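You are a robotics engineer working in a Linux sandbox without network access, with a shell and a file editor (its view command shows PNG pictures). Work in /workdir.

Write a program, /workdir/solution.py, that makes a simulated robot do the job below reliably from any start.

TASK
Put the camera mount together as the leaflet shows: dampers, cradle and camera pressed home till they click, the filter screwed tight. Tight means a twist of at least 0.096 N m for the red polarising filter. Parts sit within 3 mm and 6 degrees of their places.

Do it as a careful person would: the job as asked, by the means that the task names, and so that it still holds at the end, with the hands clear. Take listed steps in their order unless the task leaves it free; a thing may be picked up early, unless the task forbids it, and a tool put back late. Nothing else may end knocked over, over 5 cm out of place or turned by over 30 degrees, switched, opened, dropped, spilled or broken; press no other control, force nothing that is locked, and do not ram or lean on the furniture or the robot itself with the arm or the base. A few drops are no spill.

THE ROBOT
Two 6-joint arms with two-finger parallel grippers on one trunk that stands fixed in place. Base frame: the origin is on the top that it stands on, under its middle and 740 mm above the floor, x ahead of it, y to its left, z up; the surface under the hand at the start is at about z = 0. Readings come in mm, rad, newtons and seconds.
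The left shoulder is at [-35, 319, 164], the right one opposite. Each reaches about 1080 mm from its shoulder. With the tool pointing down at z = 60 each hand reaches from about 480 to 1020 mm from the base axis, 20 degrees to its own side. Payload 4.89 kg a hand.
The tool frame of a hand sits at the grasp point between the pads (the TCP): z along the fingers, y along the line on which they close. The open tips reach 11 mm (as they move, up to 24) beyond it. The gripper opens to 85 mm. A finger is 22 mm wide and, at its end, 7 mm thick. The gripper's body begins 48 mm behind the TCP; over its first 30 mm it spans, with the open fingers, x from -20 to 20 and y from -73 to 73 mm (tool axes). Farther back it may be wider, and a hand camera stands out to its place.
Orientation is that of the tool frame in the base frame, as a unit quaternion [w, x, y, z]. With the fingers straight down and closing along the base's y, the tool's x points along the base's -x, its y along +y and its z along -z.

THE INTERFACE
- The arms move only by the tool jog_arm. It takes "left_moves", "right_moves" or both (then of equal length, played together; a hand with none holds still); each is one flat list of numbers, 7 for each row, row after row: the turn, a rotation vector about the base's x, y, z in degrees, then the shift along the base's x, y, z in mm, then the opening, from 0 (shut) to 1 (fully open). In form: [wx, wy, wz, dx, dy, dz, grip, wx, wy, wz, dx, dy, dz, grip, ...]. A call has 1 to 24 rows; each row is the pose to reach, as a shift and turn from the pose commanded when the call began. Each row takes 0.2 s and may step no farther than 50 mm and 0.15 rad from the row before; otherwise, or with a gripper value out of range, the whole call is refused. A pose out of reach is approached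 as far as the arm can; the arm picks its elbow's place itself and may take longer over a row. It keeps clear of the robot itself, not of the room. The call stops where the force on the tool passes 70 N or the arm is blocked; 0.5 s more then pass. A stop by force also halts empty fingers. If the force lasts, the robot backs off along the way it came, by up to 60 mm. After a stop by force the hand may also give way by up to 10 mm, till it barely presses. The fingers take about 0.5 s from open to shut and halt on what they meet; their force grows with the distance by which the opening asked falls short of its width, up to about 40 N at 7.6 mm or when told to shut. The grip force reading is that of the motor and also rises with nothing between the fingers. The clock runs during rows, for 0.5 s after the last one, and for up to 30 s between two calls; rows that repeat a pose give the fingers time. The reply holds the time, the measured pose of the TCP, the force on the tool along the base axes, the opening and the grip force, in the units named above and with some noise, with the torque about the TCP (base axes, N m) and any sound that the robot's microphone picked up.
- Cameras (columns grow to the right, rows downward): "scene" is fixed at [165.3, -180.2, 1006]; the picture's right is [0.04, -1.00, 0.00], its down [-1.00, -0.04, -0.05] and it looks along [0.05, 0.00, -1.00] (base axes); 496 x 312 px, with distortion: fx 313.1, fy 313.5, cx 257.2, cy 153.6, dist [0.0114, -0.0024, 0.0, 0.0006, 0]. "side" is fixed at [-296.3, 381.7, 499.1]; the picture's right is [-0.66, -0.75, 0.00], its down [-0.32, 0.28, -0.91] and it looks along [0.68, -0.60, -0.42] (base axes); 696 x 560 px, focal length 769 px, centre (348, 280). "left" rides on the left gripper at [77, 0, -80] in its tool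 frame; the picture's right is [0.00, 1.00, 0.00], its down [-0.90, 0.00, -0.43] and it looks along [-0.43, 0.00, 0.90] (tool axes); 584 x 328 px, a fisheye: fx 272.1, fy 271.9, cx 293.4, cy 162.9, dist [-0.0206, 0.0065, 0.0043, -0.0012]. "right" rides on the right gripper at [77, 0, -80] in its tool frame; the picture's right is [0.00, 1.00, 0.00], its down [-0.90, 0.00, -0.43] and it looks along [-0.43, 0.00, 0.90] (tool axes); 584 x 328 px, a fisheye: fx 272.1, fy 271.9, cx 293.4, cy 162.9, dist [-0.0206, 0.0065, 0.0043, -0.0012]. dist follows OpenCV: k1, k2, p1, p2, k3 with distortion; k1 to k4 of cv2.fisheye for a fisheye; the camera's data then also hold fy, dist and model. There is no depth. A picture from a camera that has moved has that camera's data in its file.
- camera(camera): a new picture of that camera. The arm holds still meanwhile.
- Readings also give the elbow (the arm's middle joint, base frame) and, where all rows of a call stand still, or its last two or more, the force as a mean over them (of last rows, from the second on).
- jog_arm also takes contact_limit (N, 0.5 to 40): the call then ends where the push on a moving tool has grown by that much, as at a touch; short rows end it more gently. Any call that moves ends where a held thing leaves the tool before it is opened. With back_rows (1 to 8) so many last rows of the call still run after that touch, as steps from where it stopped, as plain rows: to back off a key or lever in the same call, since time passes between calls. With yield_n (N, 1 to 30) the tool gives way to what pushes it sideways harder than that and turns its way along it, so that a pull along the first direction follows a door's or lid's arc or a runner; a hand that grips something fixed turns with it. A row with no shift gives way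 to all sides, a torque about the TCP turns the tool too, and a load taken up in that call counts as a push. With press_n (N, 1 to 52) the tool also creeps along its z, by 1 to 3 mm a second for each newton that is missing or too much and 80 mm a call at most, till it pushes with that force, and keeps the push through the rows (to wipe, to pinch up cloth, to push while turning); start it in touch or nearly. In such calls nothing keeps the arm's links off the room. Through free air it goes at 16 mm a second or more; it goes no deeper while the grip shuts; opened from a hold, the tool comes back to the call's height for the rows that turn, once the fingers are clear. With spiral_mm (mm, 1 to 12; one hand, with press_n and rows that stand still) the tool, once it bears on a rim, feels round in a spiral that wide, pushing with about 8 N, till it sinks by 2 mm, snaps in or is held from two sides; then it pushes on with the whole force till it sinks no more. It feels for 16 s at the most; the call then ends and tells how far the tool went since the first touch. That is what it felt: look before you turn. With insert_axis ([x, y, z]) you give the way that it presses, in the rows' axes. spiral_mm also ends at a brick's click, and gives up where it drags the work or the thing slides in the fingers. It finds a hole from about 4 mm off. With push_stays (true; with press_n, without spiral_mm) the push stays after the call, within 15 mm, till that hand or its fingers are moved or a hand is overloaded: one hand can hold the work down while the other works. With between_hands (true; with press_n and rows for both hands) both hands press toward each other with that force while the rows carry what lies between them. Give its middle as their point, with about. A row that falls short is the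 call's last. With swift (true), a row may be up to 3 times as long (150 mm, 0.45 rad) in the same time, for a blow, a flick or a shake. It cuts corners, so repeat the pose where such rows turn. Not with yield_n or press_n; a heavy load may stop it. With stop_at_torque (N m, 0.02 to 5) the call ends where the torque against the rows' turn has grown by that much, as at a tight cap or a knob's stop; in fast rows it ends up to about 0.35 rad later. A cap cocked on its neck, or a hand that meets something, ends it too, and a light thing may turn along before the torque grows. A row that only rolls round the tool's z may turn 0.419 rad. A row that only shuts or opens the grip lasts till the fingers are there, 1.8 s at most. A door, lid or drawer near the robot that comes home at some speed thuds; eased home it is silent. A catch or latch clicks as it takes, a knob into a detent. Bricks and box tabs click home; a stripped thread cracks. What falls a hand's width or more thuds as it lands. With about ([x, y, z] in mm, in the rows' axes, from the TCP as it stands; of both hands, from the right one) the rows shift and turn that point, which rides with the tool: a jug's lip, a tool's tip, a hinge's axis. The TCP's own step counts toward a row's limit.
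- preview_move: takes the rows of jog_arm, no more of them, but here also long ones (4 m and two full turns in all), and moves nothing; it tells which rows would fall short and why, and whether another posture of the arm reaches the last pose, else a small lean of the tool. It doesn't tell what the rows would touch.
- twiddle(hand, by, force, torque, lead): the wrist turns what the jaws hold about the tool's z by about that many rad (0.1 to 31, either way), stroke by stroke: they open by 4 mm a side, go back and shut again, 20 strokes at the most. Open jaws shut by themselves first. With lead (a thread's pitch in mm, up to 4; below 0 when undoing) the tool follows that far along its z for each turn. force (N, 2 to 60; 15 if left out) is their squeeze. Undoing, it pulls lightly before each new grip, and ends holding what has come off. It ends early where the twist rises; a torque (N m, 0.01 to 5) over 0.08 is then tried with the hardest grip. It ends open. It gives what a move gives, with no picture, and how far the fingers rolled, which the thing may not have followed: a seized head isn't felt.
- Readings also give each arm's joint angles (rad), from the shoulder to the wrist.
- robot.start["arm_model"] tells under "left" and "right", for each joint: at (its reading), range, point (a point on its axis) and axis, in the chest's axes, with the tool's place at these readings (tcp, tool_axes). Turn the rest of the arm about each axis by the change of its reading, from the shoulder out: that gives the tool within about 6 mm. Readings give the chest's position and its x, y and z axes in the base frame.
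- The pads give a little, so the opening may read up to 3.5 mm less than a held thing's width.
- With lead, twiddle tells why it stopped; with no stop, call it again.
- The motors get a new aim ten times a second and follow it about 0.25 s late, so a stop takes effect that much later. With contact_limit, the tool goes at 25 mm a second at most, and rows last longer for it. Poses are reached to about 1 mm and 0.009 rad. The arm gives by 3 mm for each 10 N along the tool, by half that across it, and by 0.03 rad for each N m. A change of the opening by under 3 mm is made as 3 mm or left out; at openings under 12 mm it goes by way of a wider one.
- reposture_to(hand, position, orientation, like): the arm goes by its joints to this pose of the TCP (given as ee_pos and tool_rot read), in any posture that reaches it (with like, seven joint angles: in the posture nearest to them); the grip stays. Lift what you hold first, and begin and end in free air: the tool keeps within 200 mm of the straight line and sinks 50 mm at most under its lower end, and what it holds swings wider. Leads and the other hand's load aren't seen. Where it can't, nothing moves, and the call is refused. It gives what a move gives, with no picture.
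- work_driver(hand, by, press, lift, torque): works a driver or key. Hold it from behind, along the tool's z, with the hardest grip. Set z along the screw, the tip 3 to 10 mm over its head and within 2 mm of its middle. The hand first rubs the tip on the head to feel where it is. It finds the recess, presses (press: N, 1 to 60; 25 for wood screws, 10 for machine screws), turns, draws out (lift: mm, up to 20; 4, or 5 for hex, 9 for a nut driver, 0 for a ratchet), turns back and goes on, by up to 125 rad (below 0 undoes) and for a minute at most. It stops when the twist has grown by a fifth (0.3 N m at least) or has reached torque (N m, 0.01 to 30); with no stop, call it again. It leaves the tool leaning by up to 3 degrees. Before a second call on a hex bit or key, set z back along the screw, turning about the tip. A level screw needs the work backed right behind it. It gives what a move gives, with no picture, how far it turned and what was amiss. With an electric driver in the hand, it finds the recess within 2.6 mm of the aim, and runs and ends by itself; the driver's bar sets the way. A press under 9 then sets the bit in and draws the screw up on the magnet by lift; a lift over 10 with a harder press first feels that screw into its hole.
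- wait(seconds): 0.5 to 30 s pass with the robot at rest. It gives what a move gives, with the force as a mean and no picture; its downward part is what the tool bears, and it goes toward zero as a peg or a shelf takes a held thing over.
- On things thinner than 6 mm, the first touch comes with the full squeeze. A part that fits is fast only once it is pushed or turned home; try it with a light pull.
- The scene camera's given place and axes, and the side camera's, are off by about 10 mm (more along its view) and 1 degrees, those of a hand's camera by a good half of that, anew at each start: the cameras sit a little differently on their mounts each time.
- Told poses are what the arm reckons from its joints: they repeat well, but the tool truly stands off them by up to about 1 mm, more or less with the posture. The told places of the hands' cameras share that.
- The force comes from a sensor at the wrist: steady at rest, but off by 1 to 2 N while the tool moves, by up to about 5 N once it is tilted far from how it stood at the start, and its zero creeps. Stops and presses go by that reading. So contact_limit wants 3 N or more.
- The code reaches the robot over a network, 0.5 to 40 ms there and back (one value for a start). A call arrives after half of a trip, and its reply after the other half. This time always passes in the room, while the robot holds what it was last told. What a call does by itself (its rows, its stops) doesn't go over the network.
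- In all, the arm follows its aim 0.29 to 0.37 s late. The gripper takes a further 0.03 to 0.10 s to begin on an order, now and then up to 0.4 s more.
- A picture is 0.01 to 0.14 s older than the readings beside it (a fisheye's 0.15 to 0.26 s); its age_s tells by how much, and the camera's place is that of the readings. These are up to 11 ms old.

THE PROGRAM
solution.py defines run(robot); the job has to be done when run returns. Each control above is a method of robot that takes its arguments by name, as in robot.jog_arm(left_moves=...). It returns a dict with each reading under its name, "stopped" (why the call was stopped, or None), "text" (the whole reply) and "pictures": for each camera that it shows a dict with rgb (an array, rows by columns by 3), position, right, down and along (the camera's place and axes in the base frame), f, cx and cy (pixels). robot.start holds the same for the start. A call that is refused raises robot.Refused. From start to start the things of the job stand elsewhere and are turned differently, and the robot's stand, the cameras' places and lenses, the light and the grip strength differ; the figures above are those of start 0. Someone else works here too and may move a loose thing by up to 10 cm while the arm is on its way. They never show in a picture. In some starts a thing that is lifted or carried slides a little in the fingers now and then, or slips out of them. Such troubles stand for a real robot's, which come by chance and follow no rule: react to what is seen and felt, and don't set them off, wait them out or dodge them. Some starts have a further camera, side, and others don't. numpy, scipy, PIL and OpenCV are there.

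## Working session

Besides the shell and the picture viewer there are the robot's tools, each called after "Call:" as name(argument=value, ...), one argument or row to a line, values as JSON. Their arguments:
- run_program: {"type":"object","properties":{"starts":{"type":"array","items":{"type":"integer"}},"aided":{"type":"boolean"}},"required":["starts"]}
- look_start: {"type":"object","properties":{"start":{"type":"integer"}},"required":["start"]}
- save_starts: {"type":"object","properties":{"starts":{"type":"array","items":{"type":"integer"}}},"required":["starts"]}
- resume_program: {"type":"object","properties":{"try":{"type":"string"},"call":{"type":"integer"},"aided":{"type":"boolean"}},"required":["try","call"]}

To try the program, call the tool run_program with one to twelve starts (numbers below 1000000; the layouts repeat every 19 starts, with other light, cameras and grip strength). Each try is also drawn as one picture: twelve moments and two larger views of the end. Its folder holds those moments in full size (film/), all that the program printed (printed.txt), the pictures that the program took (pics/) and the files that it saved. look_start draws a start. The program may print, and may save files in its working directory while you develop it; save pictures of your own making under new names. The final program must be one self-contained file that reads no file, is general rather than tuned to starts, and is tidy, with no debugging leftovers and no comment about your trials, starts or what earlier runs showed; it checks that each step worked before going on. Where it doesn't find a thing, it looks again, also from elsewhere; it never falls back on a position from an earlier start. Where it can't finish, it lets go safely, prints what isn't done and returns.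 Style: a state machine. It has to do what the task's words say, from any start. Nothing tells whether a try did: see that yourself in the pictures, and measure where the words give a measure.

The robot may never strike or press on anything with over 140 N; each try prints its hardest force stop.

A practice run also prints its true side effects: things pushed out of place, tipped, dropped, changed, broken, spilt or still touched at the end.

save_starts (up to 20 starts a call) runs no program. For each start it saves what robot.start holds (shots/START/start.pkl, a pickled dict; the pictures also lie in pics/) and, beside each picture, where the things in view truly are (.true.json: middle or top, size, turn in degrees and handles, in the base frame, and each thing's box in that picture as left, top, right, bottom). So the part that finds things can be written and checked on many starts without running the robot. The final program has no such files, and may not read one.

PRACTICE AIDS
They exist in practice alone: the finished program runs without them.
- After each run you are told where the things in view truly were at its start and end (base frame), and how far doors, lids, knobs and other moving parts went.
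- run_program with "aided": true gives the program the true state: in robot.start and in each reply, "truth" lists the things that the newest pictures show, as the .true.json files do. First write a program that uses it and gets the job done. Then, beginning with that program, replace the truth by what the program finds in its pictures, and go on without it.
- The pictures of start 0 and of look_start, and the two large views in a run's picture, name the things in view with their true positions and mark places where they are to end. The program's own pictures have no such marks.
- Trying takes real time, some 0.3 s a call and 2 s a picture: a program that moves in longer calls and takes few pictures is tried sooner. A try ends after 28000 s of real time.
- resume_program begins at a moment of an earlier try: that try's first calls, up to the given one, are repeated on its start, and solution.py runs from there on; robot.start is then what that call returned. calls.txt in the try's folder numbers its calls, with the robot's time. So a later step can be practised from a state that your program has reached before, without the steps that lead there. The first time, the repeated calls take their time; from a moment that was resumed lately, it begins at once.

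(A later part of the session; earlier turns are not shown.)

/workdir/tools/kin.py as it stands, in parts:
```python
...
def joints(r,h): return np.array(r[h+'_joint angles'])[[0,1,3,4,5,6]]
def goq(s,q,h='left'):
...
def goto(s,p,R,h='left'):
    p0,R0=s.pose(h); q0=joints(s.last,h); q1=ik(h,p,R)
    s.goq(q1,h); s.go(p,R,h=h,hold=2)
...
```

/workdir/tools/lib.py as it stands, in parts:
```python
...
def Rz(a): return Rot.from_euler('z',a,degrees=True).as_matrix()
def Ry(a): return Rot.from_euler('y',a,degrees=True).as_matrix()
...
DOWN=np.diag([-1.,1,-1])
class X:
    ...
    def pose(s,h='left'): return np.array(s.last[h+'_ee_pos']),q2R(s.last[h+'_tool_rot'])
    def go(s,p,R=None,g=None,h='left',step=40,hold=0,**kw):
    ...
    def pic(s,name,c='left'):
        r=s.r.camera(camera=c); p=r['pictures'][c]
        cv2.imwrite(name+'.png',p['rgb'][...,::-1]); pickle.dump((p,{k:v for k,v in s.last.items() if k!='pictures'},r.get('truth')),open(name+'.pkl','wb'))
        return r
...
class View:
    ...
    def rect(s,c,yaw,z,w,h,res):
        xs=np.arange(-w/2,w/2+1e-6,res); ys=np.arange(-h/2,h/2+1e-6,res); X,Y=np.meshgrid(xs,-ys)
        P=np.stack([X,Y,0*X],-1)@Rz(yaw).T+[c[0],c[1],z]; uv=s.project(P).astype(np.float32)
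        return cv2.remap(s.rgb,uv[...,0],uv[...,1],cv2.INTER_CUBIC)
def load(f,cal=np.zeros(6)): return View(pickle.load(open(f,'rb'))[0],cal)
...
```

View /workdir/v/a.png

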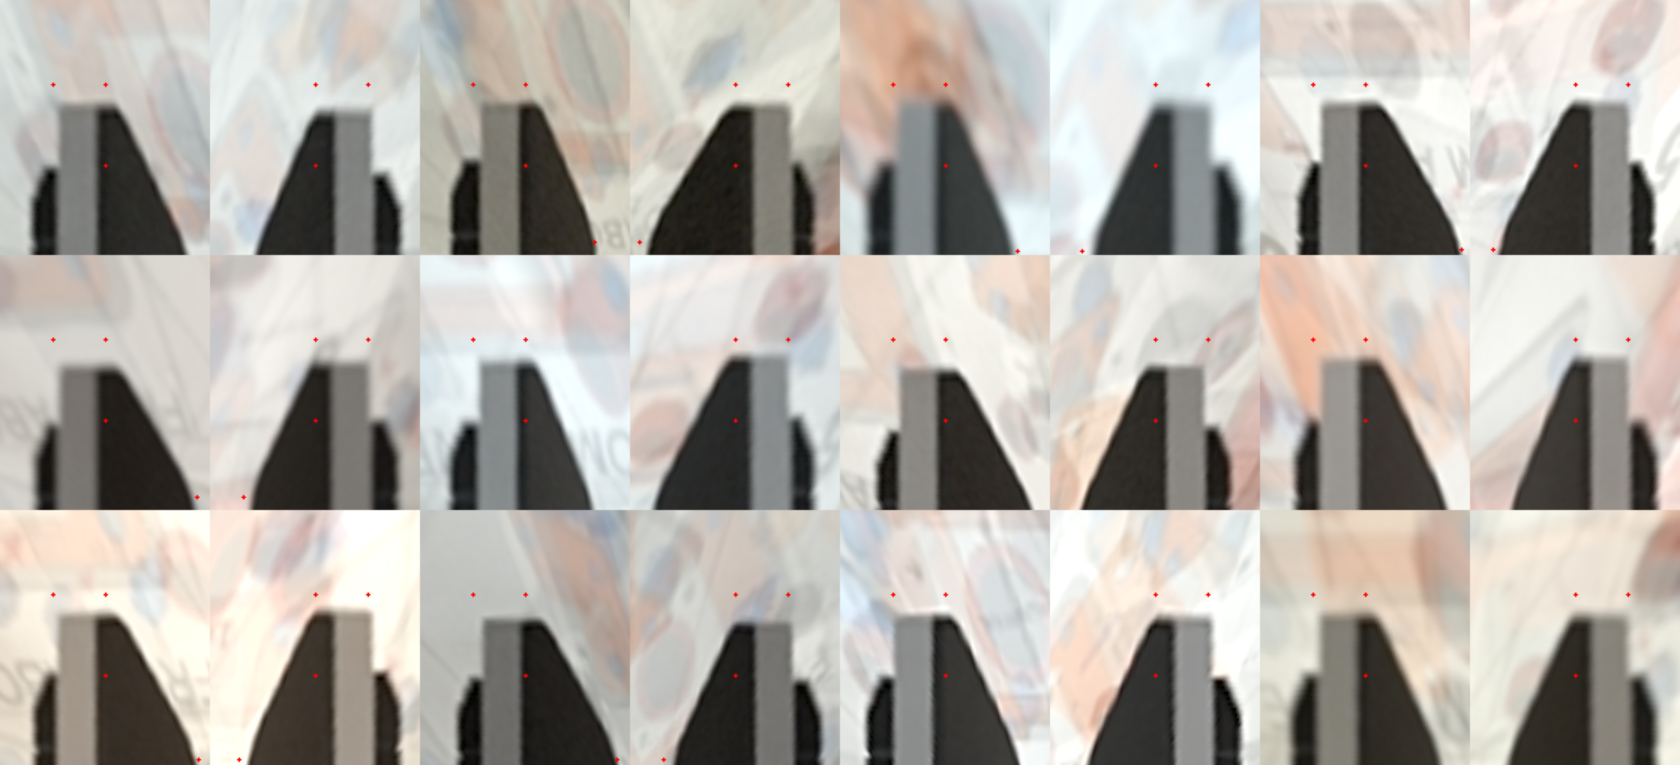

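```bash
cd /workdir; python3 - <<'E'
import sys,glob,time; sys.path.insert(0,'tools')
from lib import *
cals=pickle.load(open('v/cals.pkl','rb'))
def grid(im,w,h,res,step=10):
    im=im.copy()
    for x in np.arange(-100,101,step):
        u=int(round((x+w/2)/res)); 
        cv2.line(im,(u,0),(u,6),(255,255,0),1); cv2.line(im,(0,int(round((x+h/2)/res))),(6,int(round((x+h/2)/res))),(255,255,0),1)
        for y in np.arange(-100,101,step): cv2.circle(im,(u,int(round((y+h/2)/res))),1,(0,255,0),-1)
    return im
T0={t['name'].split()[-1]:t for t in json.load(open('runs/005_start10/truth.json'))}
out=[]
c=cals['runs/005_start10']
out.append(np.hstack([grid(load(f'runs/004_start10/plate{i}.pkl',c).rect([361,-113],126,6,125,80,0.2),125,80,0.2) for i in (0,2,3)]))
c=cals['runs/005_start0']
out.append(np.hstack([grid(load(f'runs/002_start0/{n}.pkl',c).rect(p,y,z,125,80,0.2),125,80,0.2) for n,p,y,z in (('cradle0',(200,-185),169,4),('cradle1',(200,-185),169,4),('cam0',(371,-215),-87,30))]))
out.append(np.hstack([grid(load(f'runs/002_start0/{n}.pkl',c).rect(p,y,z,62.5,40,0.1),62.5,40,0.1,5) for n,p,y,z in (('damper0',(411,-29),68,8.5),('filter0',(384,-111),0,11),('cam0',(371,-215),-87,46))]))
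cv2.imwrite('v/a.png',(np.clip(np.vstack(out)/200,0,1)**0.75*255).astype(np.uint8)[...,::-1])
E
```

```text
(no output)
```

View /workdir/v/a.png

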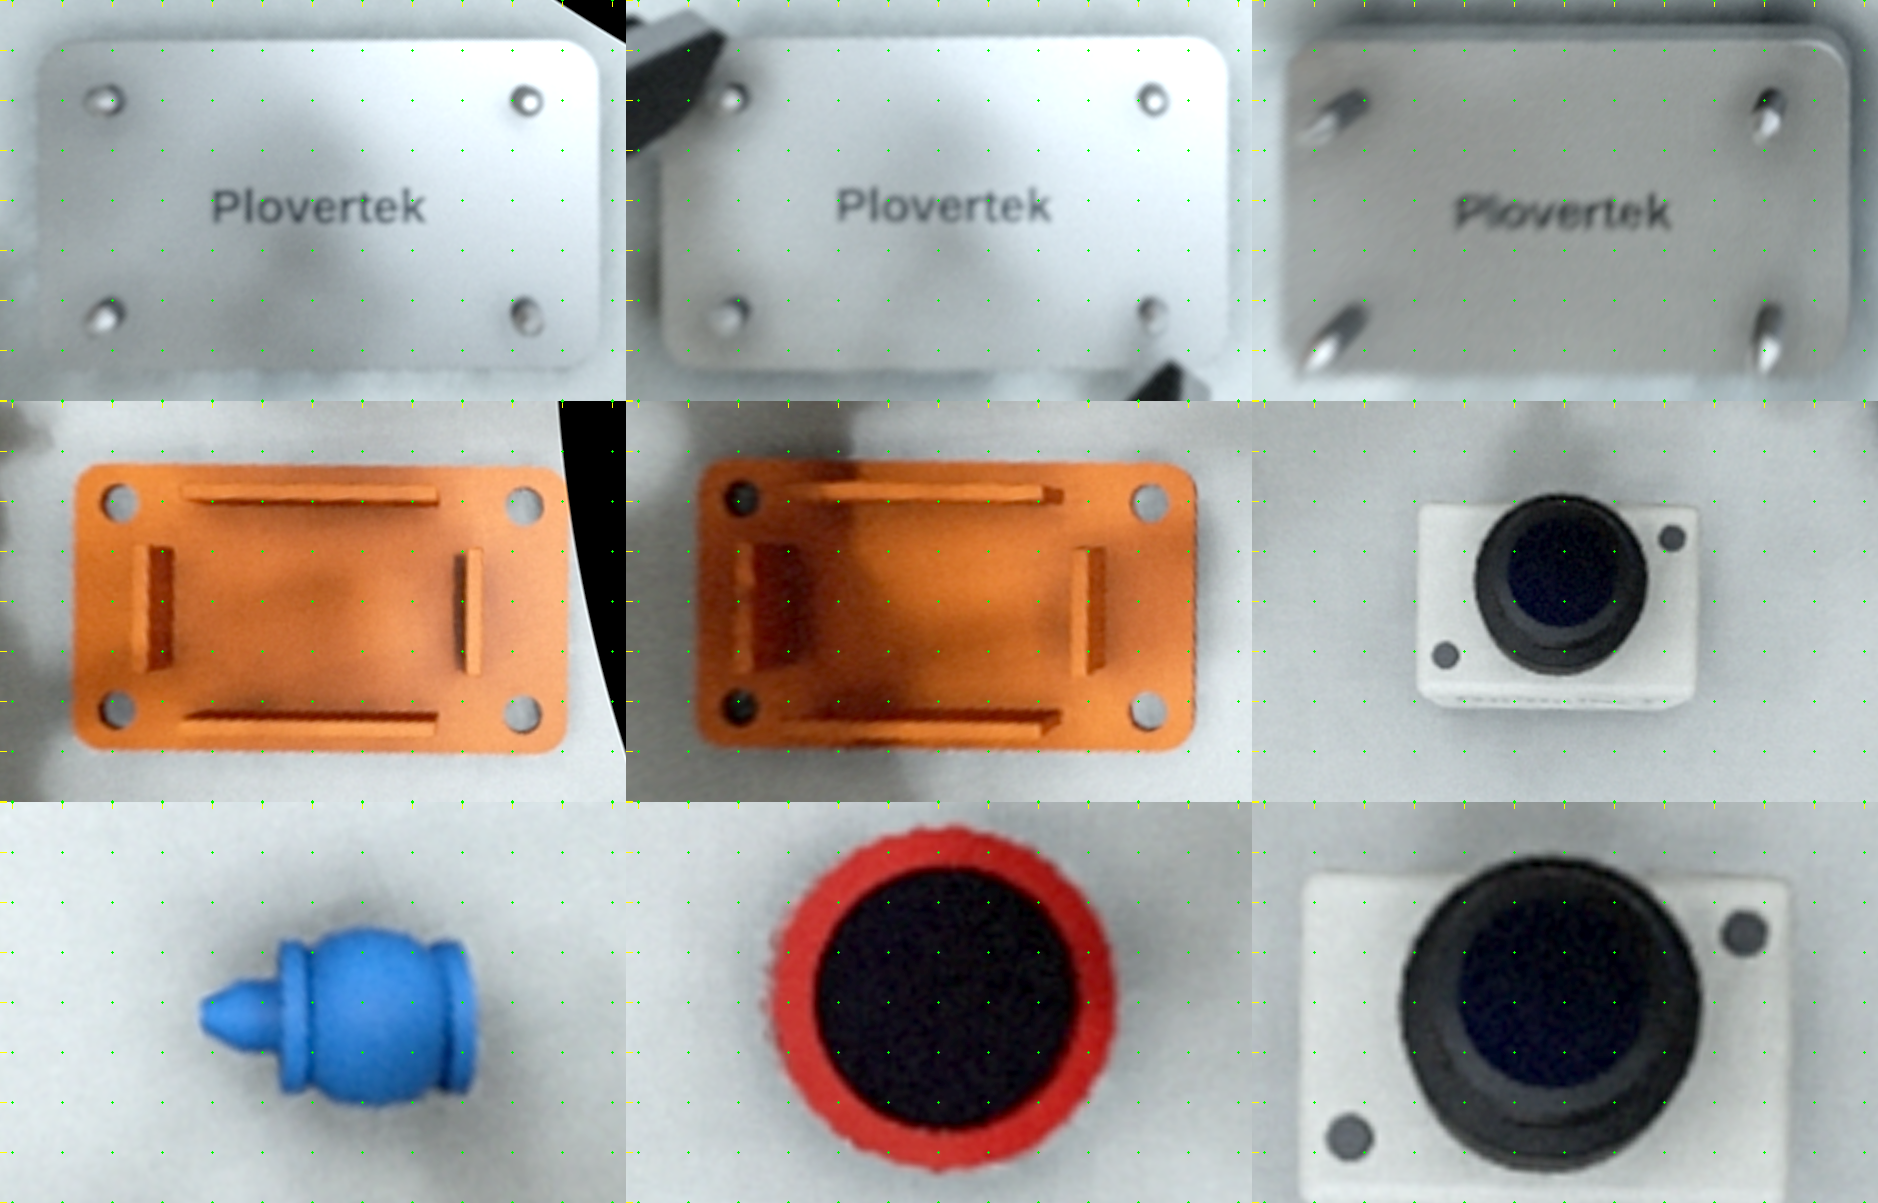

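```bash
cd /workdir; cat >> tools/kin.py <<'E'
def park(x):
    p,R=x.pose(); x.go([p[0],p[1],340],DOWN); x.go([380,200,340],DOWN)
    q=joints(x.last,'right')
    x.goq([max(q[0],-0.3),0,0.45,0.0,1.571,0],'right'); x.goq([1.57,0,0.45,0.0,1.571,0],'right')
def hd(a): return np.array([np.cos(np.radians(a)),np.sin(np.radians(a)),0])
def tool(camdir,tilt=0):
    "camera side points to camdir; tilt>0 leans the wrist to that side"
    return Rz(camdir)@Ry(tilt)@Rz(180)@DOWN
def things(x,name):
    return [t for t in x.r.camera(camera='left')['truth'] if t['name'].endswith(name)]
def brief(x,tag):
    l=x.last; ex=[s for s in l['text'].split('\n') if not s.startswith(('left_','right_','chest','t:','left joints','right joints'))]
    print(tag,l['left_ee_pos'],'F',l['left_contact_force'],'M',l['left_moment'],'gap',l['left_finger_gap'],l['left_grip_force'],[e[:260] for e in ex] or '')
X.b=brief
def still(x,n,g=None,**kw):
    if g is not None: x.grip['left']=g
    x.last=x.r.jog_arm(left_moves=[0,0,0,0,0,0,x.grip['left']]*n,**kw)
X.still=still
E
cat tools/explib.py tools/kin.py tools/cam.py > tools/lib.py
cat tools/lib.py > solution.py; cat >> solution.py <<'E'
def stand(x,c,yaw,spot,a,b,gx,gz,tag):
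    s=yaw+180; g=np.array([gx,0,23.5-gz]); P=np.array([c[0],c[1],8.5])-4*hd(s)
    R=tool(s,a); x.grip['left']=0.42
    x.goto(P-R@g+[0,0,110],R); x.go(P-R@g+[0,0,25],R,hold=2); x.pic(tag+'a')
    x.go(P-R@g,R,contact_limit=3,step=5); x.b('down'); x.pic(tag+'b')
    x.still(4,0); x.b('shut'); x.pic(tag+'c')
    x.go(P-R@g+[0,0,100],R); 
    R=tool(90,-b); Q=np.array([spot[0],spot[1],11.])
    x.goto(Q-R@g+[0,0,100],R); x.go(Q-R@g+[0,0,12],R,hold=2); x.b('over'); x.pic(tag+'d')
    x.go(Q-R@g+[0,0,-4],R,contact_limit=3,step=2); x.b('touch'); p,R=x.pose(); print('grasp pt',p+R@g); x.pic(tag+'e')
    x.still(4,0.4); x.pic(tag+'f'); x.go(p+[0,0,60],R)
    x.go(p+[0,0,100],tool(180),hold=2); print([(t['centre'],t['yaw'],t['tilt']) for t in x.pic(tag+'g')['truth'] if 'damper' in t['name']])
def run(robot):
    x=X(robot); park(x)
    stand(x,(363,25),-86,(270,-10),20,50,-1,4.1,'A')
    stand(x,(419,21),22,(340,10),20,45,-1,4.1,'B')
E
```

```text
(no output)
```

Call:
run_program(
  starts=[10],
  aided=true,
)

```text
start 10: the program ran to its end; ended at 83 s after 49 calls; force stops 0; side effects: none; picture: runs/006_start10/film.png
truly, at the start (base frame, mm): mount plate middle [361.0, -113.0, 8.0], turned 126.0 degrees; blue rubber damper middle [363.0, 25.0, 8.0], turned -86.0 degrees; blue rubber damper middle [156.0, 8.0, 8.0], turned 129.0 degrees; blue rubber damper middle [487.0, -306.0, 8.0], turned -176.0 degrees; blue rubber damper middle [419.0, 21.0, 8.0], turned 22.0 degrees; orange camera cradle middle [374.0, -366.0, 7.0], turned -114.0 degrees; white survey camera middle [174.0, -64.0, 23.0], turned 84.0 degrees; red polarising filter middle [194.0, -237.0, 6.0], turned 64.0 degrees; camera mount leaflet middle [633.0, -161.0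, 133.0], turned -90.0 degrees; thruster leaflet middle [632.0, 350.0, 133.0], turned -90.0 degrees; scrap tray middle [368.0, 150.0, 12.0], turned 0.0 degrees; yellow spinner cone middle [338.0, 350.0, 116.0], turned -90.0 degrees; knurled propeller nut middle [338.0, 350.0, 96.0], turned -90.0 degrees; blue clamp washer middle [338.0, 350.0, 85.0], turned -90.0 degrees; new propeller middle [338.0, 350.0, 76.0], turned -90.0 degrees
truly, at the end (base frame, mm): mount plate middle [361.0, -113.0, 8.0], turned 126.0 degrees; blue rubber damper middle [271.0, -15.0, 13.0], turned -103.0 degrees; blue rubber damper middle [156.0, 8.0, 8.0], turned 129.0 degrees; blue rubber damper middle [487.0, -306.0, 8.0], turned -176.0 degrees; blue rubber damper middle [341.0, 6.0, 13.0], turned -85.0 degrees; orange camera cradle middle [374.0, -366.0, 7.0], turned -114.0 degrees; white survey camera middle [174.0, -64.0, 23.0], turned 84.0 degrees; red polarising filter middle [194.0, -237.0, 6.0], turned 64.0 degrees; scrap tray middle [368.0, 150.0, 12.0], turned 0.0 degrees; camera mount leaflet middle [633.0, -161.0, 133.0], turned -90.0 degrees; new propeller middle [338.0, 350.0, 76.0], turned -90.0 degrees
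down [362.9, 28.9, 25.9] F [0.6, 1.7, 0.5] M [-0.21, 0.07, -0.02] gap 35.8 0.0 
shut [362.9, 29.0, 26.1] F [0.6, 1.0, 0.6] M [-0.14, 0.06, -0.01] gap 12.5 39.1 
over [270.7, -23.8, 36.7] F [-1.5, -1.4, 1.2] M [0.01, -0.1, -0.15] gap 12.5 39.8 
touch [270.0, -23.9, 23.5] F [-1.3, -1.0, 2.0] M [0.03, -0.09, -0.11] gap 12.5 39.8 ["stopped in row 9 (left hand): the force on the tool changed by as much as was asked; the commanded pose now lies on the row's line, as far along as the tool got"]
grasp pt [269.9078385   -9.67853392  10.26741111]
[([271.0, -15.0, 13.0], -103.0, 0), ([156.0, 8.0, 8.0], 129.0, 90), ([487.0, -306.0, 8.0], -176.0, 90), ([419.0, 21.0, 8.0], 22.0, 90)]
down [415.3, 19.5, 26.8] F [-0.7, 0.5, 0.8] M [-0.08, -0.07, -0.03] gap 33.9 0.0 
shut [415.2, 19.5, 26.7] F [-0.6, 0.6, 0.8] M [-0.08, -0.05, -0.03] gap 12.5 39.8 
over [340.3, -2.1, 37.2] F [-1.4, -1.4, 1.0] M [0.05, -0.12, -0.11] gap 12.5 40.0 
touch [340.5, -3.2, 25.2] F [-1.4, -1.1, 2.3] M [-0.01, -0.15, -0.14] gap 12.5 40.0 ["stopped in row 8 (left hand): the force on the tool changed by as much as was asked; the commanded pose now lies on the row's line, as far along as the tool got"]
grasp pt [340.47412689   9.84910027  10.80971464]
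[([271.0, -15.0, 13.0], -103.0, 0), ([156.0, 8.0, 8.0], 129.0, 90), ([487.0, -306.0, 8.0], -176.0, 90), ([341.0, 6.0, 13.0], -85.0, 0)]
```

```bash
cd /workdir; cat > tools/crops.py <<'E'
import sys,cv2,numpy as np
# crops.py out cols scale x0 x1 y0 y1 files
out,cols,sc=sys.argv[1],int(sys.argv[2]),float(sys.argv[3]); x0,x1,y0,y1=map(int,sys.argv[4:8]); fs=sys.argv[8:]
ims=[]
for f in fs:
    i=cv2.imread(f)[y0:y1,x0:x1]; i=(255*(i/255.)**0.75).astype(np.uint8); i=cv2.resize(i,None,fx=sc,fy=sc,interpolation=cv2.INTER_CUBIC)
    cv2.putText(i,f.split('/')[-1][:-4],(3,14),0,0.5,(0,255,255),1); ims.append(i)
while len(ims)%cols: ims.append(0*ims[0])
cv2.imwrite(out,np.vstack([np.hstack(ims[i:i+cols]) for i in range(0,len(ims),cols)]))
E
python3 tools/crops.py v/a.png 7 2 235 365 150 290 runs/006_start10/[AB][a-g].png
```

```text
(no output)
```

View /workdir/v/a.png

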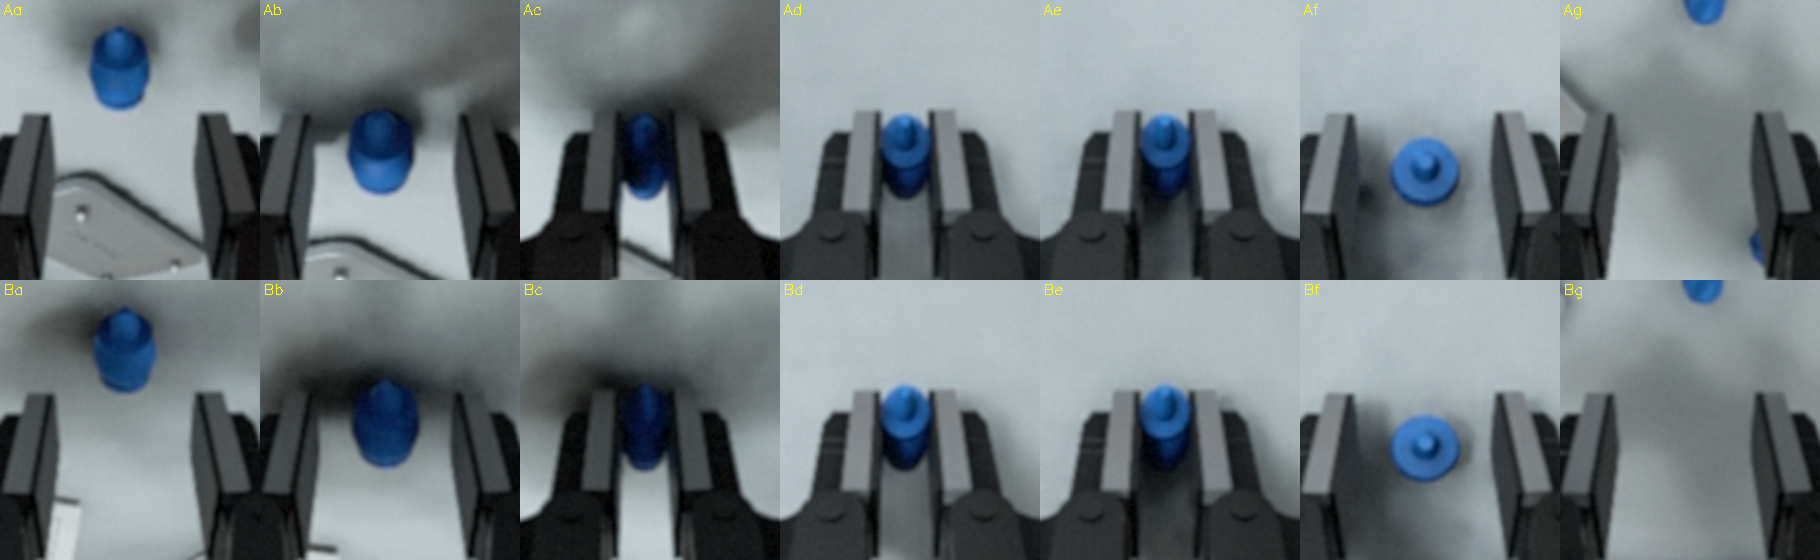

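```bash
cd /workdir; cat tools/lib.py > solution.py; cat >> solution.py <<'E'
def pin(i,c=(361,-113),yaw=126): return np.array([c[0],c[1],0])+Rz(yaw)@[(41,41,-41,-41)[i],(21,-21,-21,21)[i],0]
def put(x,d,i,off,gap,tag):
    R=tool(180); x.grip['left']=0.42
    x.goto([d[0],d[1],90],R); x.go([d[0],d[1],28],R,step=15); x.go([d[0],d[1],28],R); x.still(4,gap/85); x.b('grip'); x.pic(tag+'a')
    x.go([d[0],d[1],90],R); P=pin(i)+off
    x.go(P+[0,0,90],R); x.go(P+[0,0,48],R,hold=2); x.go(P+[0,0,48],R,hold=2); x.b('over'); x.pic(tag+'b')
    for k in range(17):
        x.last=x.r.jog_arm(left_moves=[0,0,0,0,0,-1.2,x.grip['left']]*3); l=x.last
        ex=[s for s in l['text'].split('\n') if not s.startswith(('left_','right_','chest','t:','left joints','right joints'))]
        print(l['left_ee_pos'][2],l['left_contact_force'],ex or '',end='; ')
        if l['left_contact_force'][2]>25: break
    x.pic(tag+'c'); x.still(4,0.4); x.go(P+[0,0,90],R,hold=2); print([(t['centre'],t['yaw'],t['tilt']) for t in x.pic(tag+'d')['truth'] if 'damper' in t['name'] or 'plate' in t['name']],P)
def run(robot):
    x=X(robot)
    put(x,(271,-15),0,np.zeros(3),13,'A')
    put(x,(341,6),2,np.array([0,1.8,0]),0,'B')
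E
```

```text
(no output)
```

Call:
resume_program(
  try="runs/006_start10",
  call=48,
  aided=true,
)

```text
start 10: the program ran to its end; ended at 160 s after 64 calls; force stops 0; side effects: none; picture: runs/007_start10/film.png
truly, at the start (base frame, mm): mount plate middle [361.0, -113.0, 8.0], turned 126.0 degrees; blue rubber damper middle [363.0, 25.0, 8.0], turned -86.0 degrees; blue rubber damper middle [156.0, 8.0, 8.0], turned 129.0 degrees; blue rubber damper middle [487.0, -306.0, 8.0], turned -176.0 degrees; blue rubber damper middle [419.0, 21.0, 8.0], turned 22.0 degrees; orange camera cradle middle [374.0, -366.0, 7.0], turned -114.0 degrees; white survey camera middle [174.0, -64.0, 23.0], turned 84.0 degrees; red polarising filter middle [194.0, -237.0, 6.0], turned 64.0 degrees; camera mount leaflet middle [633.0, -161.0, 133.0], turned -90.0 degrees; thruster leaflet middle [632.0, 350.0, 133.0], turned -90.0 degrees; scrap tray middle [368.0, 150.0, 12.0], turned 0.0 degrees; yellow spinner cone middle [338.0, 350.0, 116.0], turned -90.0 degrees; knurled propeller nut middle [338.0, 350.0, 96.0], turned -90.0 degrees; blue clamp washer middle [338.0, 350.0, 85.0], turned -90.0 degrees; new propeller middle [338.0, 350.0, 76.0], turned -90.0 degrees
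truly, at the end (base frame, mm): mount plate middle [362.0, -113.0, 8.0], turned 127.0 degrees; blue rubber damper middle [320.0, -93.0, 23.0], turned -103.0 degrees; blue rubber damper middle [156.0, 8.0, 8.0], turned 129.0 degrees; blue rubber damper middle [487.0, -306.0, 8.0], turned -176.0 degrees; blue rubber damper middle [403.0, -133.0, 22.0], turned -85.0 degrees; orange camera cradle middle [374.0, -366.0, 7.0], turned -114.0 degrees; white survey camera middle [174.0, -64.0, 23.0], turned 84.0 degrees; red polarising filter middle [194.0, -237.0, 6.0], turned 64.0 degrees; camera mount leaflet middle [633.0, -161.0, 133.0], turned -90.0 degrees; scrap tray middle [368.0, 150.0, 12.0], turned 0.0 degrees
grip [270.9, -15.1, 28.2] F [0.1, 0.3, 0.3] M [-0.03, 0.0, 0.03] gap 16.3 11.9 
over [319.4, -92.3, 48.2] F [0.0, 0.1, -0.1] M [-0.03, 0.01, 0.01] gap 16.3 11.8 
46.9 [0.1, 0.1, 0.2] ; 46.1 [-0.1, 0.4, 0.2] ; 44.3 [-0.1, 0.4, -0.2] ; 43.3 [-0.3, 0.1, 0.0] ; 42.2 [-0.2, 0.6, 0.4] ; 41.3 [0.3, 0.3, 1.0] ; 40.9 [0.6, 0.6, 2.5] ; 38.6 [0.0, 0.4, 0.0] ; 38.2 [-0.3, 0.2, 1.1] ; 38.1 [-0.6, 1.1, 5.5] ; 38.0 [-0.9, 1.5, 7.7] ; 37.7 [-1.4, 1.9, 10.1] ; 37.3 [0.1, 0.7, 10.9] ; 36.1 [-1.3, 0.7, 11.9] ; 35.3 [0.0, 0.4, 12.2] ; 34.4 [0.2, 0.6, 12.7] ; 33.0 [0.3, 0.3, 12.3] ; [([361.0, -113.0, 8.0], 126.0, 0), ([320.0, -93.0, 23.0], -104.0, 0), ([156.0, 8.0, 8.0], 129.0, 90), ([487.0, -306.0, 8.0], -176.0, 90), ([341.0, 6.0, 13.0], -85.0, 0)] [319.91144777 -92.17379353   0.        ]
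grip [340.8, 5.9, 28.6] F [-0.5, 0.4, 0.6] M [-0.06, -0.06, 0.02] gap 16.6 39.6 
over [402.0, -132.5, 47.5] F [-0.3, -0.1, 0.1] M [0.02, -0.05, 0.03] gap 16.6 40.0 
46.3 [0.2, -0.1, 0.6] ; 45.5 [-0.2, 0.5, 0.6] ; 44.3 [-0.1, 0.3, 0.2] ; 42.8 [-0.4, 0.3, 1.0] ; 42.4 [-0.5, -0.4, 2.3] ; 41.9 [-1.1, -2.1, 4.8] ; 38.8 [-0.2, 0.4, 0.1] ; 38.8 [-0.1, 0.4, 2.4] ; 38.7 [-1.0, 0.9, 5.3] ; 38.7 [-1.2, 1.7, 7.3] ; 38.6 [-1.5, -0.1, 9.3] ; 38.3 [-2.2, 2.0, 12.1] ; 38.2 [-2.6, 0.9, 14.0] ; 37.4 [-3.0, 1.3, 16.3] ['heard: snap']; 37.4 [-3.5, 1.8, 18.6] ; 37.2 [-3.8, 2.1, 20.0] ; 37.0 [-1.9, 2.7, 22.4] ; [([362.0, -113.0, 8.0], 127.0, 0), ([320.0, -93.0, 23.0], -103.0, 0), ([156.0, 8.0, 8.0], 129.0, 90), ([487.0, -306.0, 8.0], -176.0, 90), ([403.0, -133.0, 22.0], -85.0, 0)] [ 402.08855223 -132.02620647    0.        ]
```

```bash
cd /workdir; cat >> tools/kin.py <<'E'
def extra(l): return [s[:200] for s in l['text'].split('\n') if not s.startswith(('left_','right_','chest','t:','left joints','right joints'))]
def profile(x,n,fmax,dz=1.2):
    for k in range(n):
        x.last=x.r.jog_arm(left_moves=[0,0,0,0,0,-dz,x.grip['left']]*3); l=x.last
        print(l['left_ee_pos'][2],l['left_contact_force'][2],*extra(l),end='; ')
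        if l['left_contact_force'][2]>fmax: break
    print()
def tr(x,name,pic=None): 
    r=x.pic(pic) if pic else x.r.camera(camera='left')
    return [(t['centre'],t['yaw'],t['tilt']) for t in r['truth'] if t['name'].split()[-1] in name]
def pin(i,c=(361,-113),yaw=126): return np.array([c[0],c[1],0])+Rz(yaw)@[(41,41,-41,-41)[i],(21,-21,-21,21)[i],0]
E
cat tools/explib.py tools/kin.py tools/cam.py > tools/lib.py
cat tools/lib.py > solution.py; cat >> solution.py <<'E'
def stand(x,c,yaw,spot,a,b,gx,gz):
    s=yaw+180; g=np.array([gx,0,23.5-gz]); P=np.array([c[0],c[1],8.5])-4*hd(s)
    R=tool(s,a); x.grip['left']=0.42
    x.goto(P-R@g+[0,0,110],R); x.go(P-R@g+[0,0,25],R,hold=2)
    x.go(P-R@g,R,contact_limit=3,step=5); x.still(4,0); x.b('shut')
    x.go(P-R@g+[0,0,100],R); 
    R=tool(90,-b); Q=np.array([spot[0],spot[1],11.])
    x.goto(Q-R@g+[0,0,100],R); x.go(Q-R@g+[0,0,12],R,hold=2)
    x.go(Q-R@g+[0,0,-4],R,contact_limit=3,step=2); p,R=x.pose(); print('grasp pt',p+R@g)
    x.still(4,0.4); x.go(p+[0,0,60],R)
    x.go(p+[0,0,100],tool(180),hold=2); d=min(tr(x,['damper']),key=lambda t:np.hypot(t[0][0]-spot[0],t[0][1]-spot[1])); print(d); return d[0]
def put(x,d,i,off):
    R=tool(180); x.grip['left']=0.42
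    x.goto([d[0],d[1],90],R); x.go([d[0],d[1],28],R,step=15); x.go([d[0],d[1],28],R); x.still(4,0); x.b('grip')
    x.go([d[0],d[1],90],R); P=pin(i,(362,-113),127)+off; R=tool(127)
    x.go(P+[0,0,90],R); x.go(P+[0,0,48],R,hold=2); x.go(P+[0,0,48],R,hold=2)
    x.go(P+[0,0,25],R,contact_limit=25,step=1); x.b('press')
    x.still(4,0.4); x.go(P+[0,0,90],R,hold=2); print(tr(x,['plate','damper']),P)
def run(robot):
    x=X(robot); R=tool(180)
    x.go([320,-93,90],R,g=0); x.go([320,-93,64],R,hold=2); profile(x,18,22); x.go([320,-93,120],R,g=0.42)
    d=stand(x,(156,8),129,(270,-10),10,52,-2,5.2); put(x,d,1,np.array([2.8,0,0]))
    x.go(x.pose()[0]+[0,0,40]); P=np.array([483,-306,0]); R=tool(184)
    x.goto(P+[0,0,110],R); x.go(P+[0,0,25],R,step=15,hold=1); x.still(4,0); x.b('shut'); x.go(P+[0,0,110],R)
    x.goto([340,10,110],tool(270)); x.go([340,10,25],tool(270),step=15,hold=2); x.still(4,0.42); x.go([340,10,110],tool(270),hold=2)
    d=min(tr(x,['damper']),key=lambda t:np.hypot(t[0][0]-340,t[0][1]-10)); print(d)
    d=stand(x,d[0],d[1],(270,-10),20,40,-1,4.1); put(x,d,3,np.array([0,0,0]))
    x.goto([400,-113,90],tool(180)); x.pic('four0');x.goto([361,-113,75],tool(127)); x.pic('four1')
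E
```

```text
(no output)
```

Call:
resume_program(
  try="runs/007_start10",
  call=111,
  aided=true,
)

```text
start 10: the program ran to its end; ended at 345 s after 96 calls; force stops 0; side effects: none; picture: runs/008_start10/film.png
truly, at the start (base frame, mm): mount plate middle [361.0, -113.0, 8.0], turned 126.0 degrees; blue rubber damper middle [363.0, 25.0, 8.0], turned -86.0 degrees; blue rubber damper middle [156.0, 8.0, 8.0], turned 129.0 degrees; blue rubber damper middle [487.0, -306.0, 8.0], turned -176.0 degrees; blue rubber damper middle [419.0, 21.0, 8.0], turned 22.0 degrees; orange camera cradle middle [374.0, -366.0, 7.0], turned -114.0 degrees; white survey camera middle [174.0, -64.0, 23.0], turned 84.0 degrees; red polarising filter middle [194.0, -237.0, 6.0], turned 64.0 degrees; camera mount leaflet middle [633.0, -161.0, 133.0], turned -90.0 degrees; thruster leaflet middle [632.0, 350.0, 133.0], turned -90.0 degrees; scrap tray middle [368.0, 150.0, 12.0], turned 0.0 degrees; yellow spinner cone middle [338.0, 350.0, 116.0], turned -90.0 degrees; knurled propeller nut middle [338.0, 350.0, 96.0], turned -90.0 degrees; blue clamp washer middle [338.0, 350.0, 85.0], turned -90.0 degrees; new propeller middle [338.0, 350.0, 76.0], turned -90.0 degrees
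truly, at the end (base frame, mm): mount plate middle [362.0, -114.0, 8.0], turned 127.0 degrees; blue rubber damper middle [320.0, -94.0, 22.0], turned -104.0 degrees; blue rubber damper middle [372.0, -78.0, 17.0], turned -111.0 degrees; blue rubber damper middle [385.0, -140.0, 17.0], turned -123.0 degrees; blue rubber damper middle [403.0, -134.0, 22.0], turned -85.0 degrees; orange camera cradle middle [374.0, -366.0, 7.0], turned -114.0 degrees; white survey camera middle [174.0, -64.0, 23.0], turned 84.0 degrees; red polarising filter middle [194.0, -237.0, 6.0], turned 64.0 degrees; camera mount leaflet middle [633.0, -161.0, 133.0], turned -90.0 degrees; scrap tray middle [368.0, 150.0, 12.0], turned 0.0 degrees
63.0 0.5; 62.0 0.2; 60.7 0.2; 59.7 0.4; 59.2 2.9; 59.2 5.0; 59.1 7.7; 58.9 9.8; 58.5 11.9; 58.3 14.3; 57.5 16.5 heard: snap; 57.5 20.1; 57.4 22.6; 
shut [156.7, 7.3, 25.7] F [-0.3, 0.1, 0.4] M [-0.02, -0.05, 0.01] gap 12.5 40.0 
grasp pt [270.47549844 -10.23353399  11.03401491]
([271.0, -16.0, 13.0], -76.0, 0)
grip [271.6, -16.2, 28.0] F [-0.3, 0.8, 0.9] M [-0.1, -0.03, 0.01] gap 16.3 40.4 
press [359.7, -69.9, 39.2] F [0.3, -0.4, 1.9] M [-0.07, -0.07, 0.02] gap 16.3 39.8 ["stopped in row 23 (left hand): the force on the tool changed by as much as was asked; the commanded pose now lies on the row's line, as far along as the tool got"]
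[([362.0, -113.0, 8.0], 127.0, 0), ([320.0, -93.0, 22.0], -103.0, 0), ([372.0, -78.0, 17.0], -111.0, 90), ([487.0, -306.0, 8.0], -176.0, 90), ([403.0, -133.0, 22.0], -85.0, 0)] [356.89692976 -67.6178286    0.        ]
shut [482.5, -306.3, 25.1] F [-0.2, 0.6, 0.4] M [-0.08, -0.04, 0.01] gap 12.5 39.7 
([351.0, 13.0, 8.0], 0.0, 90)
shut [347.8, 12.7, 26.3] F [-0.6, 1.1, 0.2] M [-0.12, -0.07, -0.06] gap 19.5 40.0 
grasp pt [269.73129352  -9.54161001   9.53728535]
([271.0, -9.0, 8.0], -90.0, 90)
grip [271.5, -9.2, 27.5] F [0.0, 0.2, 0.2] M [-0.03, 0.0, 0.01] gap 12.5 39.7 
press [370.2, -158.7, 41.4] F [-0.2, -0.9, 2.1] M [-0.06, -0.01, 0.02] gap 12.5 39.4 ["stopped in row 21 (left hand): the force on the tool changed by as much as was asked; the commanded pose now lies on the row's line, as far along as the tool got"]
[([362.0, -114.0, 8.0], 127.0, 0), ([320.0, -94.0, 22.0], -104.0, 0), ([372.0, -78.0, 17.0], -111.0, 90), ([385.0, -140.0, 17.0], -123.0, 90), ([403.0, -134.0, 22.0], -85.0, 0)] [ 369.90307024 -158.3821714     0.        ]
```

```bash
cd /workdir; tail -3 runs/007_start10/calls.txt;  tail -3 runs/008_start10/calls.txt
```

```text
110 158.1 s jog_arm
111 159.6 s jog_arm
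112 159.6 s camera
205 343.4 s jog_arm
206 344.7 s jog_arm
207 344.7 s camera
```

```bash
cd /workdir; python3 - <<'E'
s=open('solution.py').read()
s=s.replace("np.array([2.8,0,0])","np.array([0,0,0])").replace("d=stand(x,d[0],d[1],(270,-10),20,40,-1,4.1)","x.pic('rolled'); d=stand(x,d[0],-90,(270,-10),20,42,-1,4.1)").replace("x.go([320,-93,64],R,hold=2); profile(x,18,22);","x.go([320,-93,64],R,hold=2); x.go([320,-93,50],R,contact_limit=25,step=1); x.b('top');")
open('solution.py','w').write(s)
E
```

```text
(no output)
```

Call:
resume_program(
  try="runs/007_start10",
  call=111,
  aided=true,
)

```text
start 10: the program ran to its end; ended at 339 s after 85 calls; force stops 0; side effects: none; picture: runs/009_start10/film.png
truly, at the start (base frame, mm): mount plate middle [361.0, -113.0, 8.0], turned 126.0 degrees; blue rubber damper middle [363.0, 25.0, 8.0], turned -86.0 degrees; blue rubber damper middle [156.0, 8.0, 8.0], turned 129.0 degrees; blue rubber damper middle [487.0, -306.0, 8.0], turned -176.0 degrees; blue rubber damper middle [419.0, 21.0, 8.0], turned 22.0 degrees; orange camera cradle middle [374.0, -366.0, 7.0], turned -114.0 degrees; white survey camera middle [174.0, -64.0, 23.0], turned 84.0 degrees; red polarising filter middle [194.0, -237.0, 6.0], turned 64.0 degrees; camera mount leaflet middle [633.0, -161.0, 133.0], turned -90.0 degrees; thruster leaflet middle [632.0, 350.0, 133.0], turned -90.0 degrees; scrap tray middle [368.0, 150.0, 12.0], turned 0.0 degrees; yellow spinner cone middle [338.0, 350.0, 116.0], turned -90.0 degrees; knurled propeller nut middle [338.0, 350.0, 96.0], turned -90.0 degrees; blue clamp washer middle [338.0, 350.0, 85.0], turned -90.0 degrees; new propeller middle [338.0, 350.0, 76.0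], turned -90.0 degrees
truly, at the end (base frame, mm): mount plate middle [362.0, -113.0, 8.0], turned 127.0 degrees; blue rubber damper middle [321.0, -93.0, 22.0], turned -103.0 degrees; blue rubber damper middle [354.0, -67.0, 22.0], turned -124.0 degrees; blue rubber damper middle [370.0, -158.0, 22.0], turned -68.0 degrees; blue rubber damper middle [404.0, -133.0, 22.0], turned -85.0 degrees; orange camera cradle middle [374.0, -366.0, 7.0], turned -114.0 degrees; white survey camera middle [174.0, -64.0, 23.0], turned 84.0 degrees; red polarising filter middle [194.0, -237.0, 6.0], turned 64.0 degrees; camera mount leaflet middle [633.0, -161.0, 133.0], turned -90.0 degrees; scrap tray middle [368.0, 150.0, 12.0], turned 0.0 degrees
top [320.5, -93.5, 57.8] F [-2.9, 4.2, 17.2] M [0.1, 0.11, 0.0] gap 0.0 29.9 ['heard: snap']
shut [157.0, 7.5, 26.3] F [-0.3, -0.2, 0.9] M [0.0, -0.06, 0.0] gap 12.5 39.6 
grasp pt [270.7        -10.01718591  10.65074271]
([271.0, -16.0, 13.0], -71.0, 0)
grip [270.8, -15.9, 28.3] F [0.0, 1.0, 0.2] M [-0.14, -0.02, 0.01] gap 16.6 39.5 
press [353.8, -68.4, 36.4] F [-0.6, 0.5, 0.7] M [-0.06, -0.09, 0.01] gap 16.6 39.8 ['heard: snap', "stopped in row 23 (left hand): the force on the tool changed by as much as was asked; the commanded pose now lies on the row's line, as far along as the tool got"]
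[([362.0, -114.0, 8.0], 127.0, 0), ([321.0, -93.0, 22.0], -104.0, 0), ([354.0, -68.0, 22.0], -125.0, 0), ([487.0, -306.0, 8.0], -176.0, 90), ([404.0, -134.0, 22.0], -85.0, 0)] [354.09692976 -67.6178286    0.        ]
shut [482.8, -306.5, 25.6] F [-0.2, 0.6, 0.6] M [-0.09, -0.04, 0.02] gap 12.5 39.9 
([350.0, 14.0, 8.0], 0.0, 90)
shut [349.7, 17.7, 26.3] F [0.0, 1.4, 0.0] M [-0.18, -0.03, 0.02] gap 12.5 39.7 
grasp pt [269.75155844 -10.20368866  11.88023375]
([270.0, -15.0, 13.0], -19.0, 0)
grip [270.3, -15.0, 28.2] F [-0.2, 0.4, 0.3] M [-0.08, -0.07, 0.01] gap 16.3 39.9 
press [370.0, -158.8, 35.9] F [-0.1, -0.2, 1.4] M [-0.1, -0.05, 0.01] gap 16.3 39.9 ['heard: snap', "stopped in row 24 (left hand): the force on the tool changed by as much as was asked; the commanded pose now lies on the row's line, as far along as the tool got"]
[([362.0, -113.0, 8.0], 127.0, 0), ([321.0, -93.0, 22.0], -103.0, 0), ([354.0, -67.0, 22.0], -124.0, 0), ([370.0, -158.0, 22.0], -68.0, 0), ([404.0, -133.0, 22.0], -85.0, 0)] [ 369.90307024 -158.3821714     0.        ]
```

```bash
cd /workdir; tail -2 runs/009_start10/calls.txt; python3 tools/crops.py v/a.png 3 1.6 130 450 0 328 runs/009_start10/{rolled,four0,four1}.png
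```

```text
195 338.8 s jog_arm
196 338.8 s camera
```

View /workdir/v/a.png

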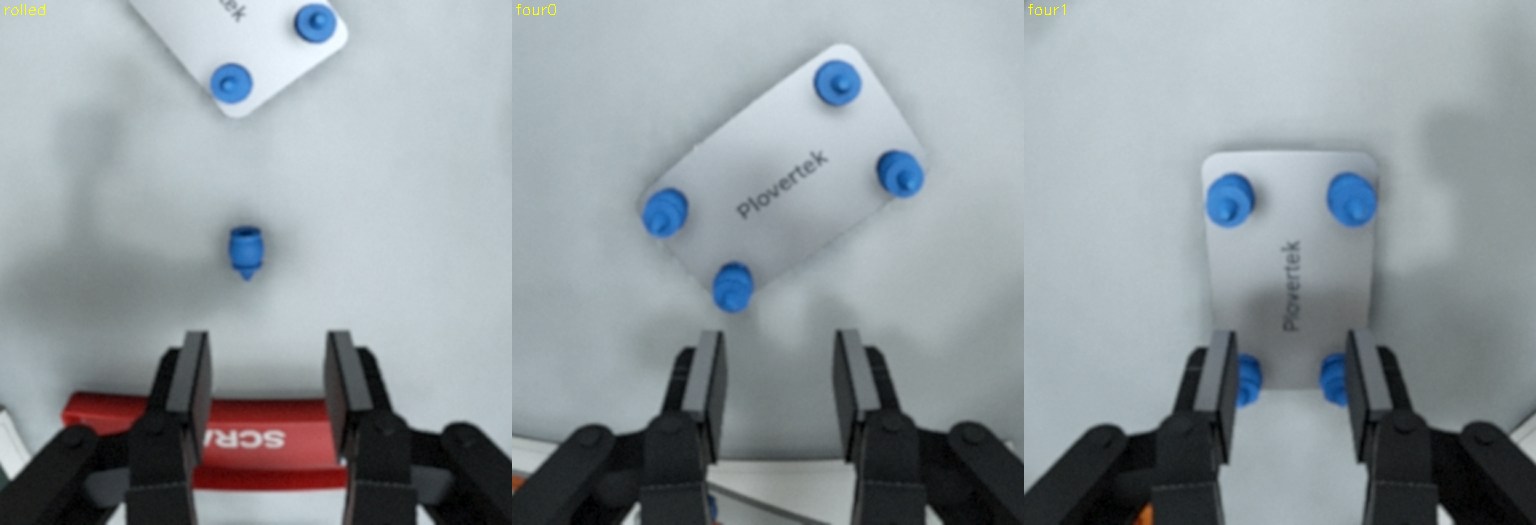

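```bash
cd /workdir; cat tools/lib.py > solution.py; cat >> solution.py <<'E'
def run(robot):
    x=X(robot); x.grip['left']=0.8; C=np.array([362.2,-113,0])
    x.go([361,-113,130]); P=np.array([374,-366,0]); R=tool(66)
    x.goto(P+[0,0,110],R); x.go(P+[0,0,40],R,hold=2); x.go(P+[0,0,26.5],R,step=5,hold=2); x.pic('cr0'); x.still(4,0); x.b('grip'); x.go(P+[0,0,110],R,hold=2); x.pic('cr1')
    R=tool(127); x.goto(C+[0,0,110]-60*hd(127),R); x.pic('cr2'); x.go(C+[0,0,66],R,hold=2); x.go(C+[1,0,66],R,hold=2); x.pic('cr3')
    profile(x,26,45); x.pic('cr4'); x.still(4,0.8); x.go(C+[0,0,110],R,hold=2); print(tr(x,['plate','cradle'],'cr5'))
    x.go(C+[0,0,140]); P=np.array([174,-64,0]); R=tool(84); x.grip['left']=0.75
    x.goto(P+[0,0,130],R); x.go(P+[0,0,75],R,hold=2); x.pic('ca0'); x.go(P+[0,0,37],R,step=15,hold=2); x.still(4,0); x.b('grip'); x.go(P+[0,0,140],R,hold=2); x.pic('ca1')
    R=tool(127); x.goto(C+[0,0,140]-60*hd(127),R); x.pic('ca2'); x.go(C+[0,0,82],R,hold=2); x.go(C+[0,0,82],R,hold=2); x.pic('ca3')
    profile(x,26,45); x.b('end'); x.pic('ca4'); x.still(4,0.75); x.go(C+[0,0,140],R,hold=2); print(tr(x,['plate','cradle','camera'],'ca5'))
E
```

```text
(no output)
```

Call:
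resume_program(
  try="runs/009_start10",
  call=195,
  aided=true,
)

```text
start 10: the program ran to its end; ended at 456 s after 90 calls; force stops 0; side effects: none; picture: runs/010_start10/film.png
truly, at the start (base frame, mm): mount plate middle [361.0, -113.0, 8.0], turned 126.0 degrees; blue rubber damper middle [363.0, 25.0, 8.0], turned -86.0 degrees; blue rubber damper middle [156.0, 8.0, 8.0], turned 129.0 degrees; blue rubber damper middle [487.0, -306.0, 8.0], turned -176.0 degrees; blue rubber damper middle [419.0, 21.0, 8.0], turned 22.0 degrees; orange camera cradle middle [374.0, -366.0, 7.0], turned -114.0 degrees; white survey camera middle [174.0, -64.0, 23.0], turned 84.0 degrees; red polarising filter middle [194.0, -237.0, 6.0], turned 64.0 degrees; camera mount leaflet middle [633.0, -161.0, 133.0], turned -90.0 degrees; thruster leaflet middle [632.0, 350.0, 133.0], turned -90.0 degrees; scrap tray middle [368.0, 150.0, 12.0], turned 0.0 degrees; yellow spinner cone middle [338.0, 350.0, 116.0], turned -90.0 degrees; knurled propeller nut middle [338.0, 350.0, 96.0], turned -90.0 degrees; blue clamp washer middle [338.0, 350.0, 85.0], turned -90.0 degrees; new propeller middle [338.0, 350.0, 76.0], turned -90.0 degrees
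truly, at the end (base frame, mm): mount plate middle [364.0, -114.0, 8.0], turned 127.0 degrees; blue rubber damper middle [323.0, -94.0, 22.0], turned -104.0 degrees; blue rubber damper middle [356.0, -69.0, 22.0], turned -125.0 degrees; blue rubber damper middle [372.0, -160.0, 22.0], turned -69.0 degrees; blue rubber damper middle [405.0, -134.0, 22.0], turned -85.0 degrees; orange camera cradle middle [364.0, -114.0, 34.0], turned -53.0 degrees; white survey camera middle [364.0, -114.0, 53.0], turned 127.0 degrees; red polarising filter middle [194.0, -237.0, 6.0], turned 64.0 degrees; camera mount leaflet middle [633.0, -161.0, 133.0], turned -90.0 degrees; scrap tray middle [368.0, 150.0, 12.0], turned 0.0 degrees
grip [374.6, -366.2, 26.4] F [0.1, 0.5, 0.5] M [-0.09, -0.02, 0.0] gap 46.7 39.5 
65.1 -0.2; 63.2 -0.2; 62.3 0.1; 61.1 0.3; 60.1 0.2; 59.0 1.2; 58.5 2.3; 57.8 4.6; 57.5 5.5; 55.0 4.6; 55.0 6.7; 54.9 8.8; 54.9 13.7; 54.8 16.0; 54.8 18.2; 54.7 20.8; 54.7 23.0; 54.1 23.9 heard: snap; 54.0 27.7; 53.9 30.1; 53.2 31.4; 52.5 33.2; 52.1 33.5; 51.2 34.7; 51.1 36.5; 51.0 38.5; 
[([364.0, -114.0, 8.0], 127.0, 0), ([364.0, -114.0, 34.0], -53.0, 0)]
grip [174.1, -63.4, 36.5] F [-0.4, 0.6, 0.5] M [-0.05, -0.08, -0.01] gap 40.0 39.8 
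80.8 -0.8; 79.4 -0.2; 78.1 -0.3; 76.6 -0.6; 76.1 -0.5; 74.7 -0.4; 73.4 -0.1; 72.2 -0.3; 70.7 -0.2; 70.1 -0.3; 68.7 -0.4; 68.1 1.6; 68.1 3.6; 68.1 5.5; 68.0 9.9; 68.1 12.6; 68.0 14.7; 68.0 17.4; 67.9 18.8; 66.8 21.9 heard: snap; 66.8 24.4; 66.8 26.1; 66.7 29.0; 66.7 30.7; 66.6 33.0; 66.1 34.5; 
end [362.9, -113.8, 66.1] F [-2.7, 5.2, 34.5] M [-0.01, 0.1, 0.01] gap 40.0 39.4 
[([364.0, -114.0, 8.0], 127.0, 0), ([364.0, -114.0, 34.0], -53.0, 0), ([364.0, -114.0, 53.0], 127.0, 0)]
```

```bash
cd /workdir; tail -2 runs/010_start10/calls.txt; python3 tools/crops.py v/a.png 6 1.2 170 430 0 328 runs/010_start10/c[ra]?.png
```

```text
284 455.9 s jog_arm
285 455.9 s camera
```

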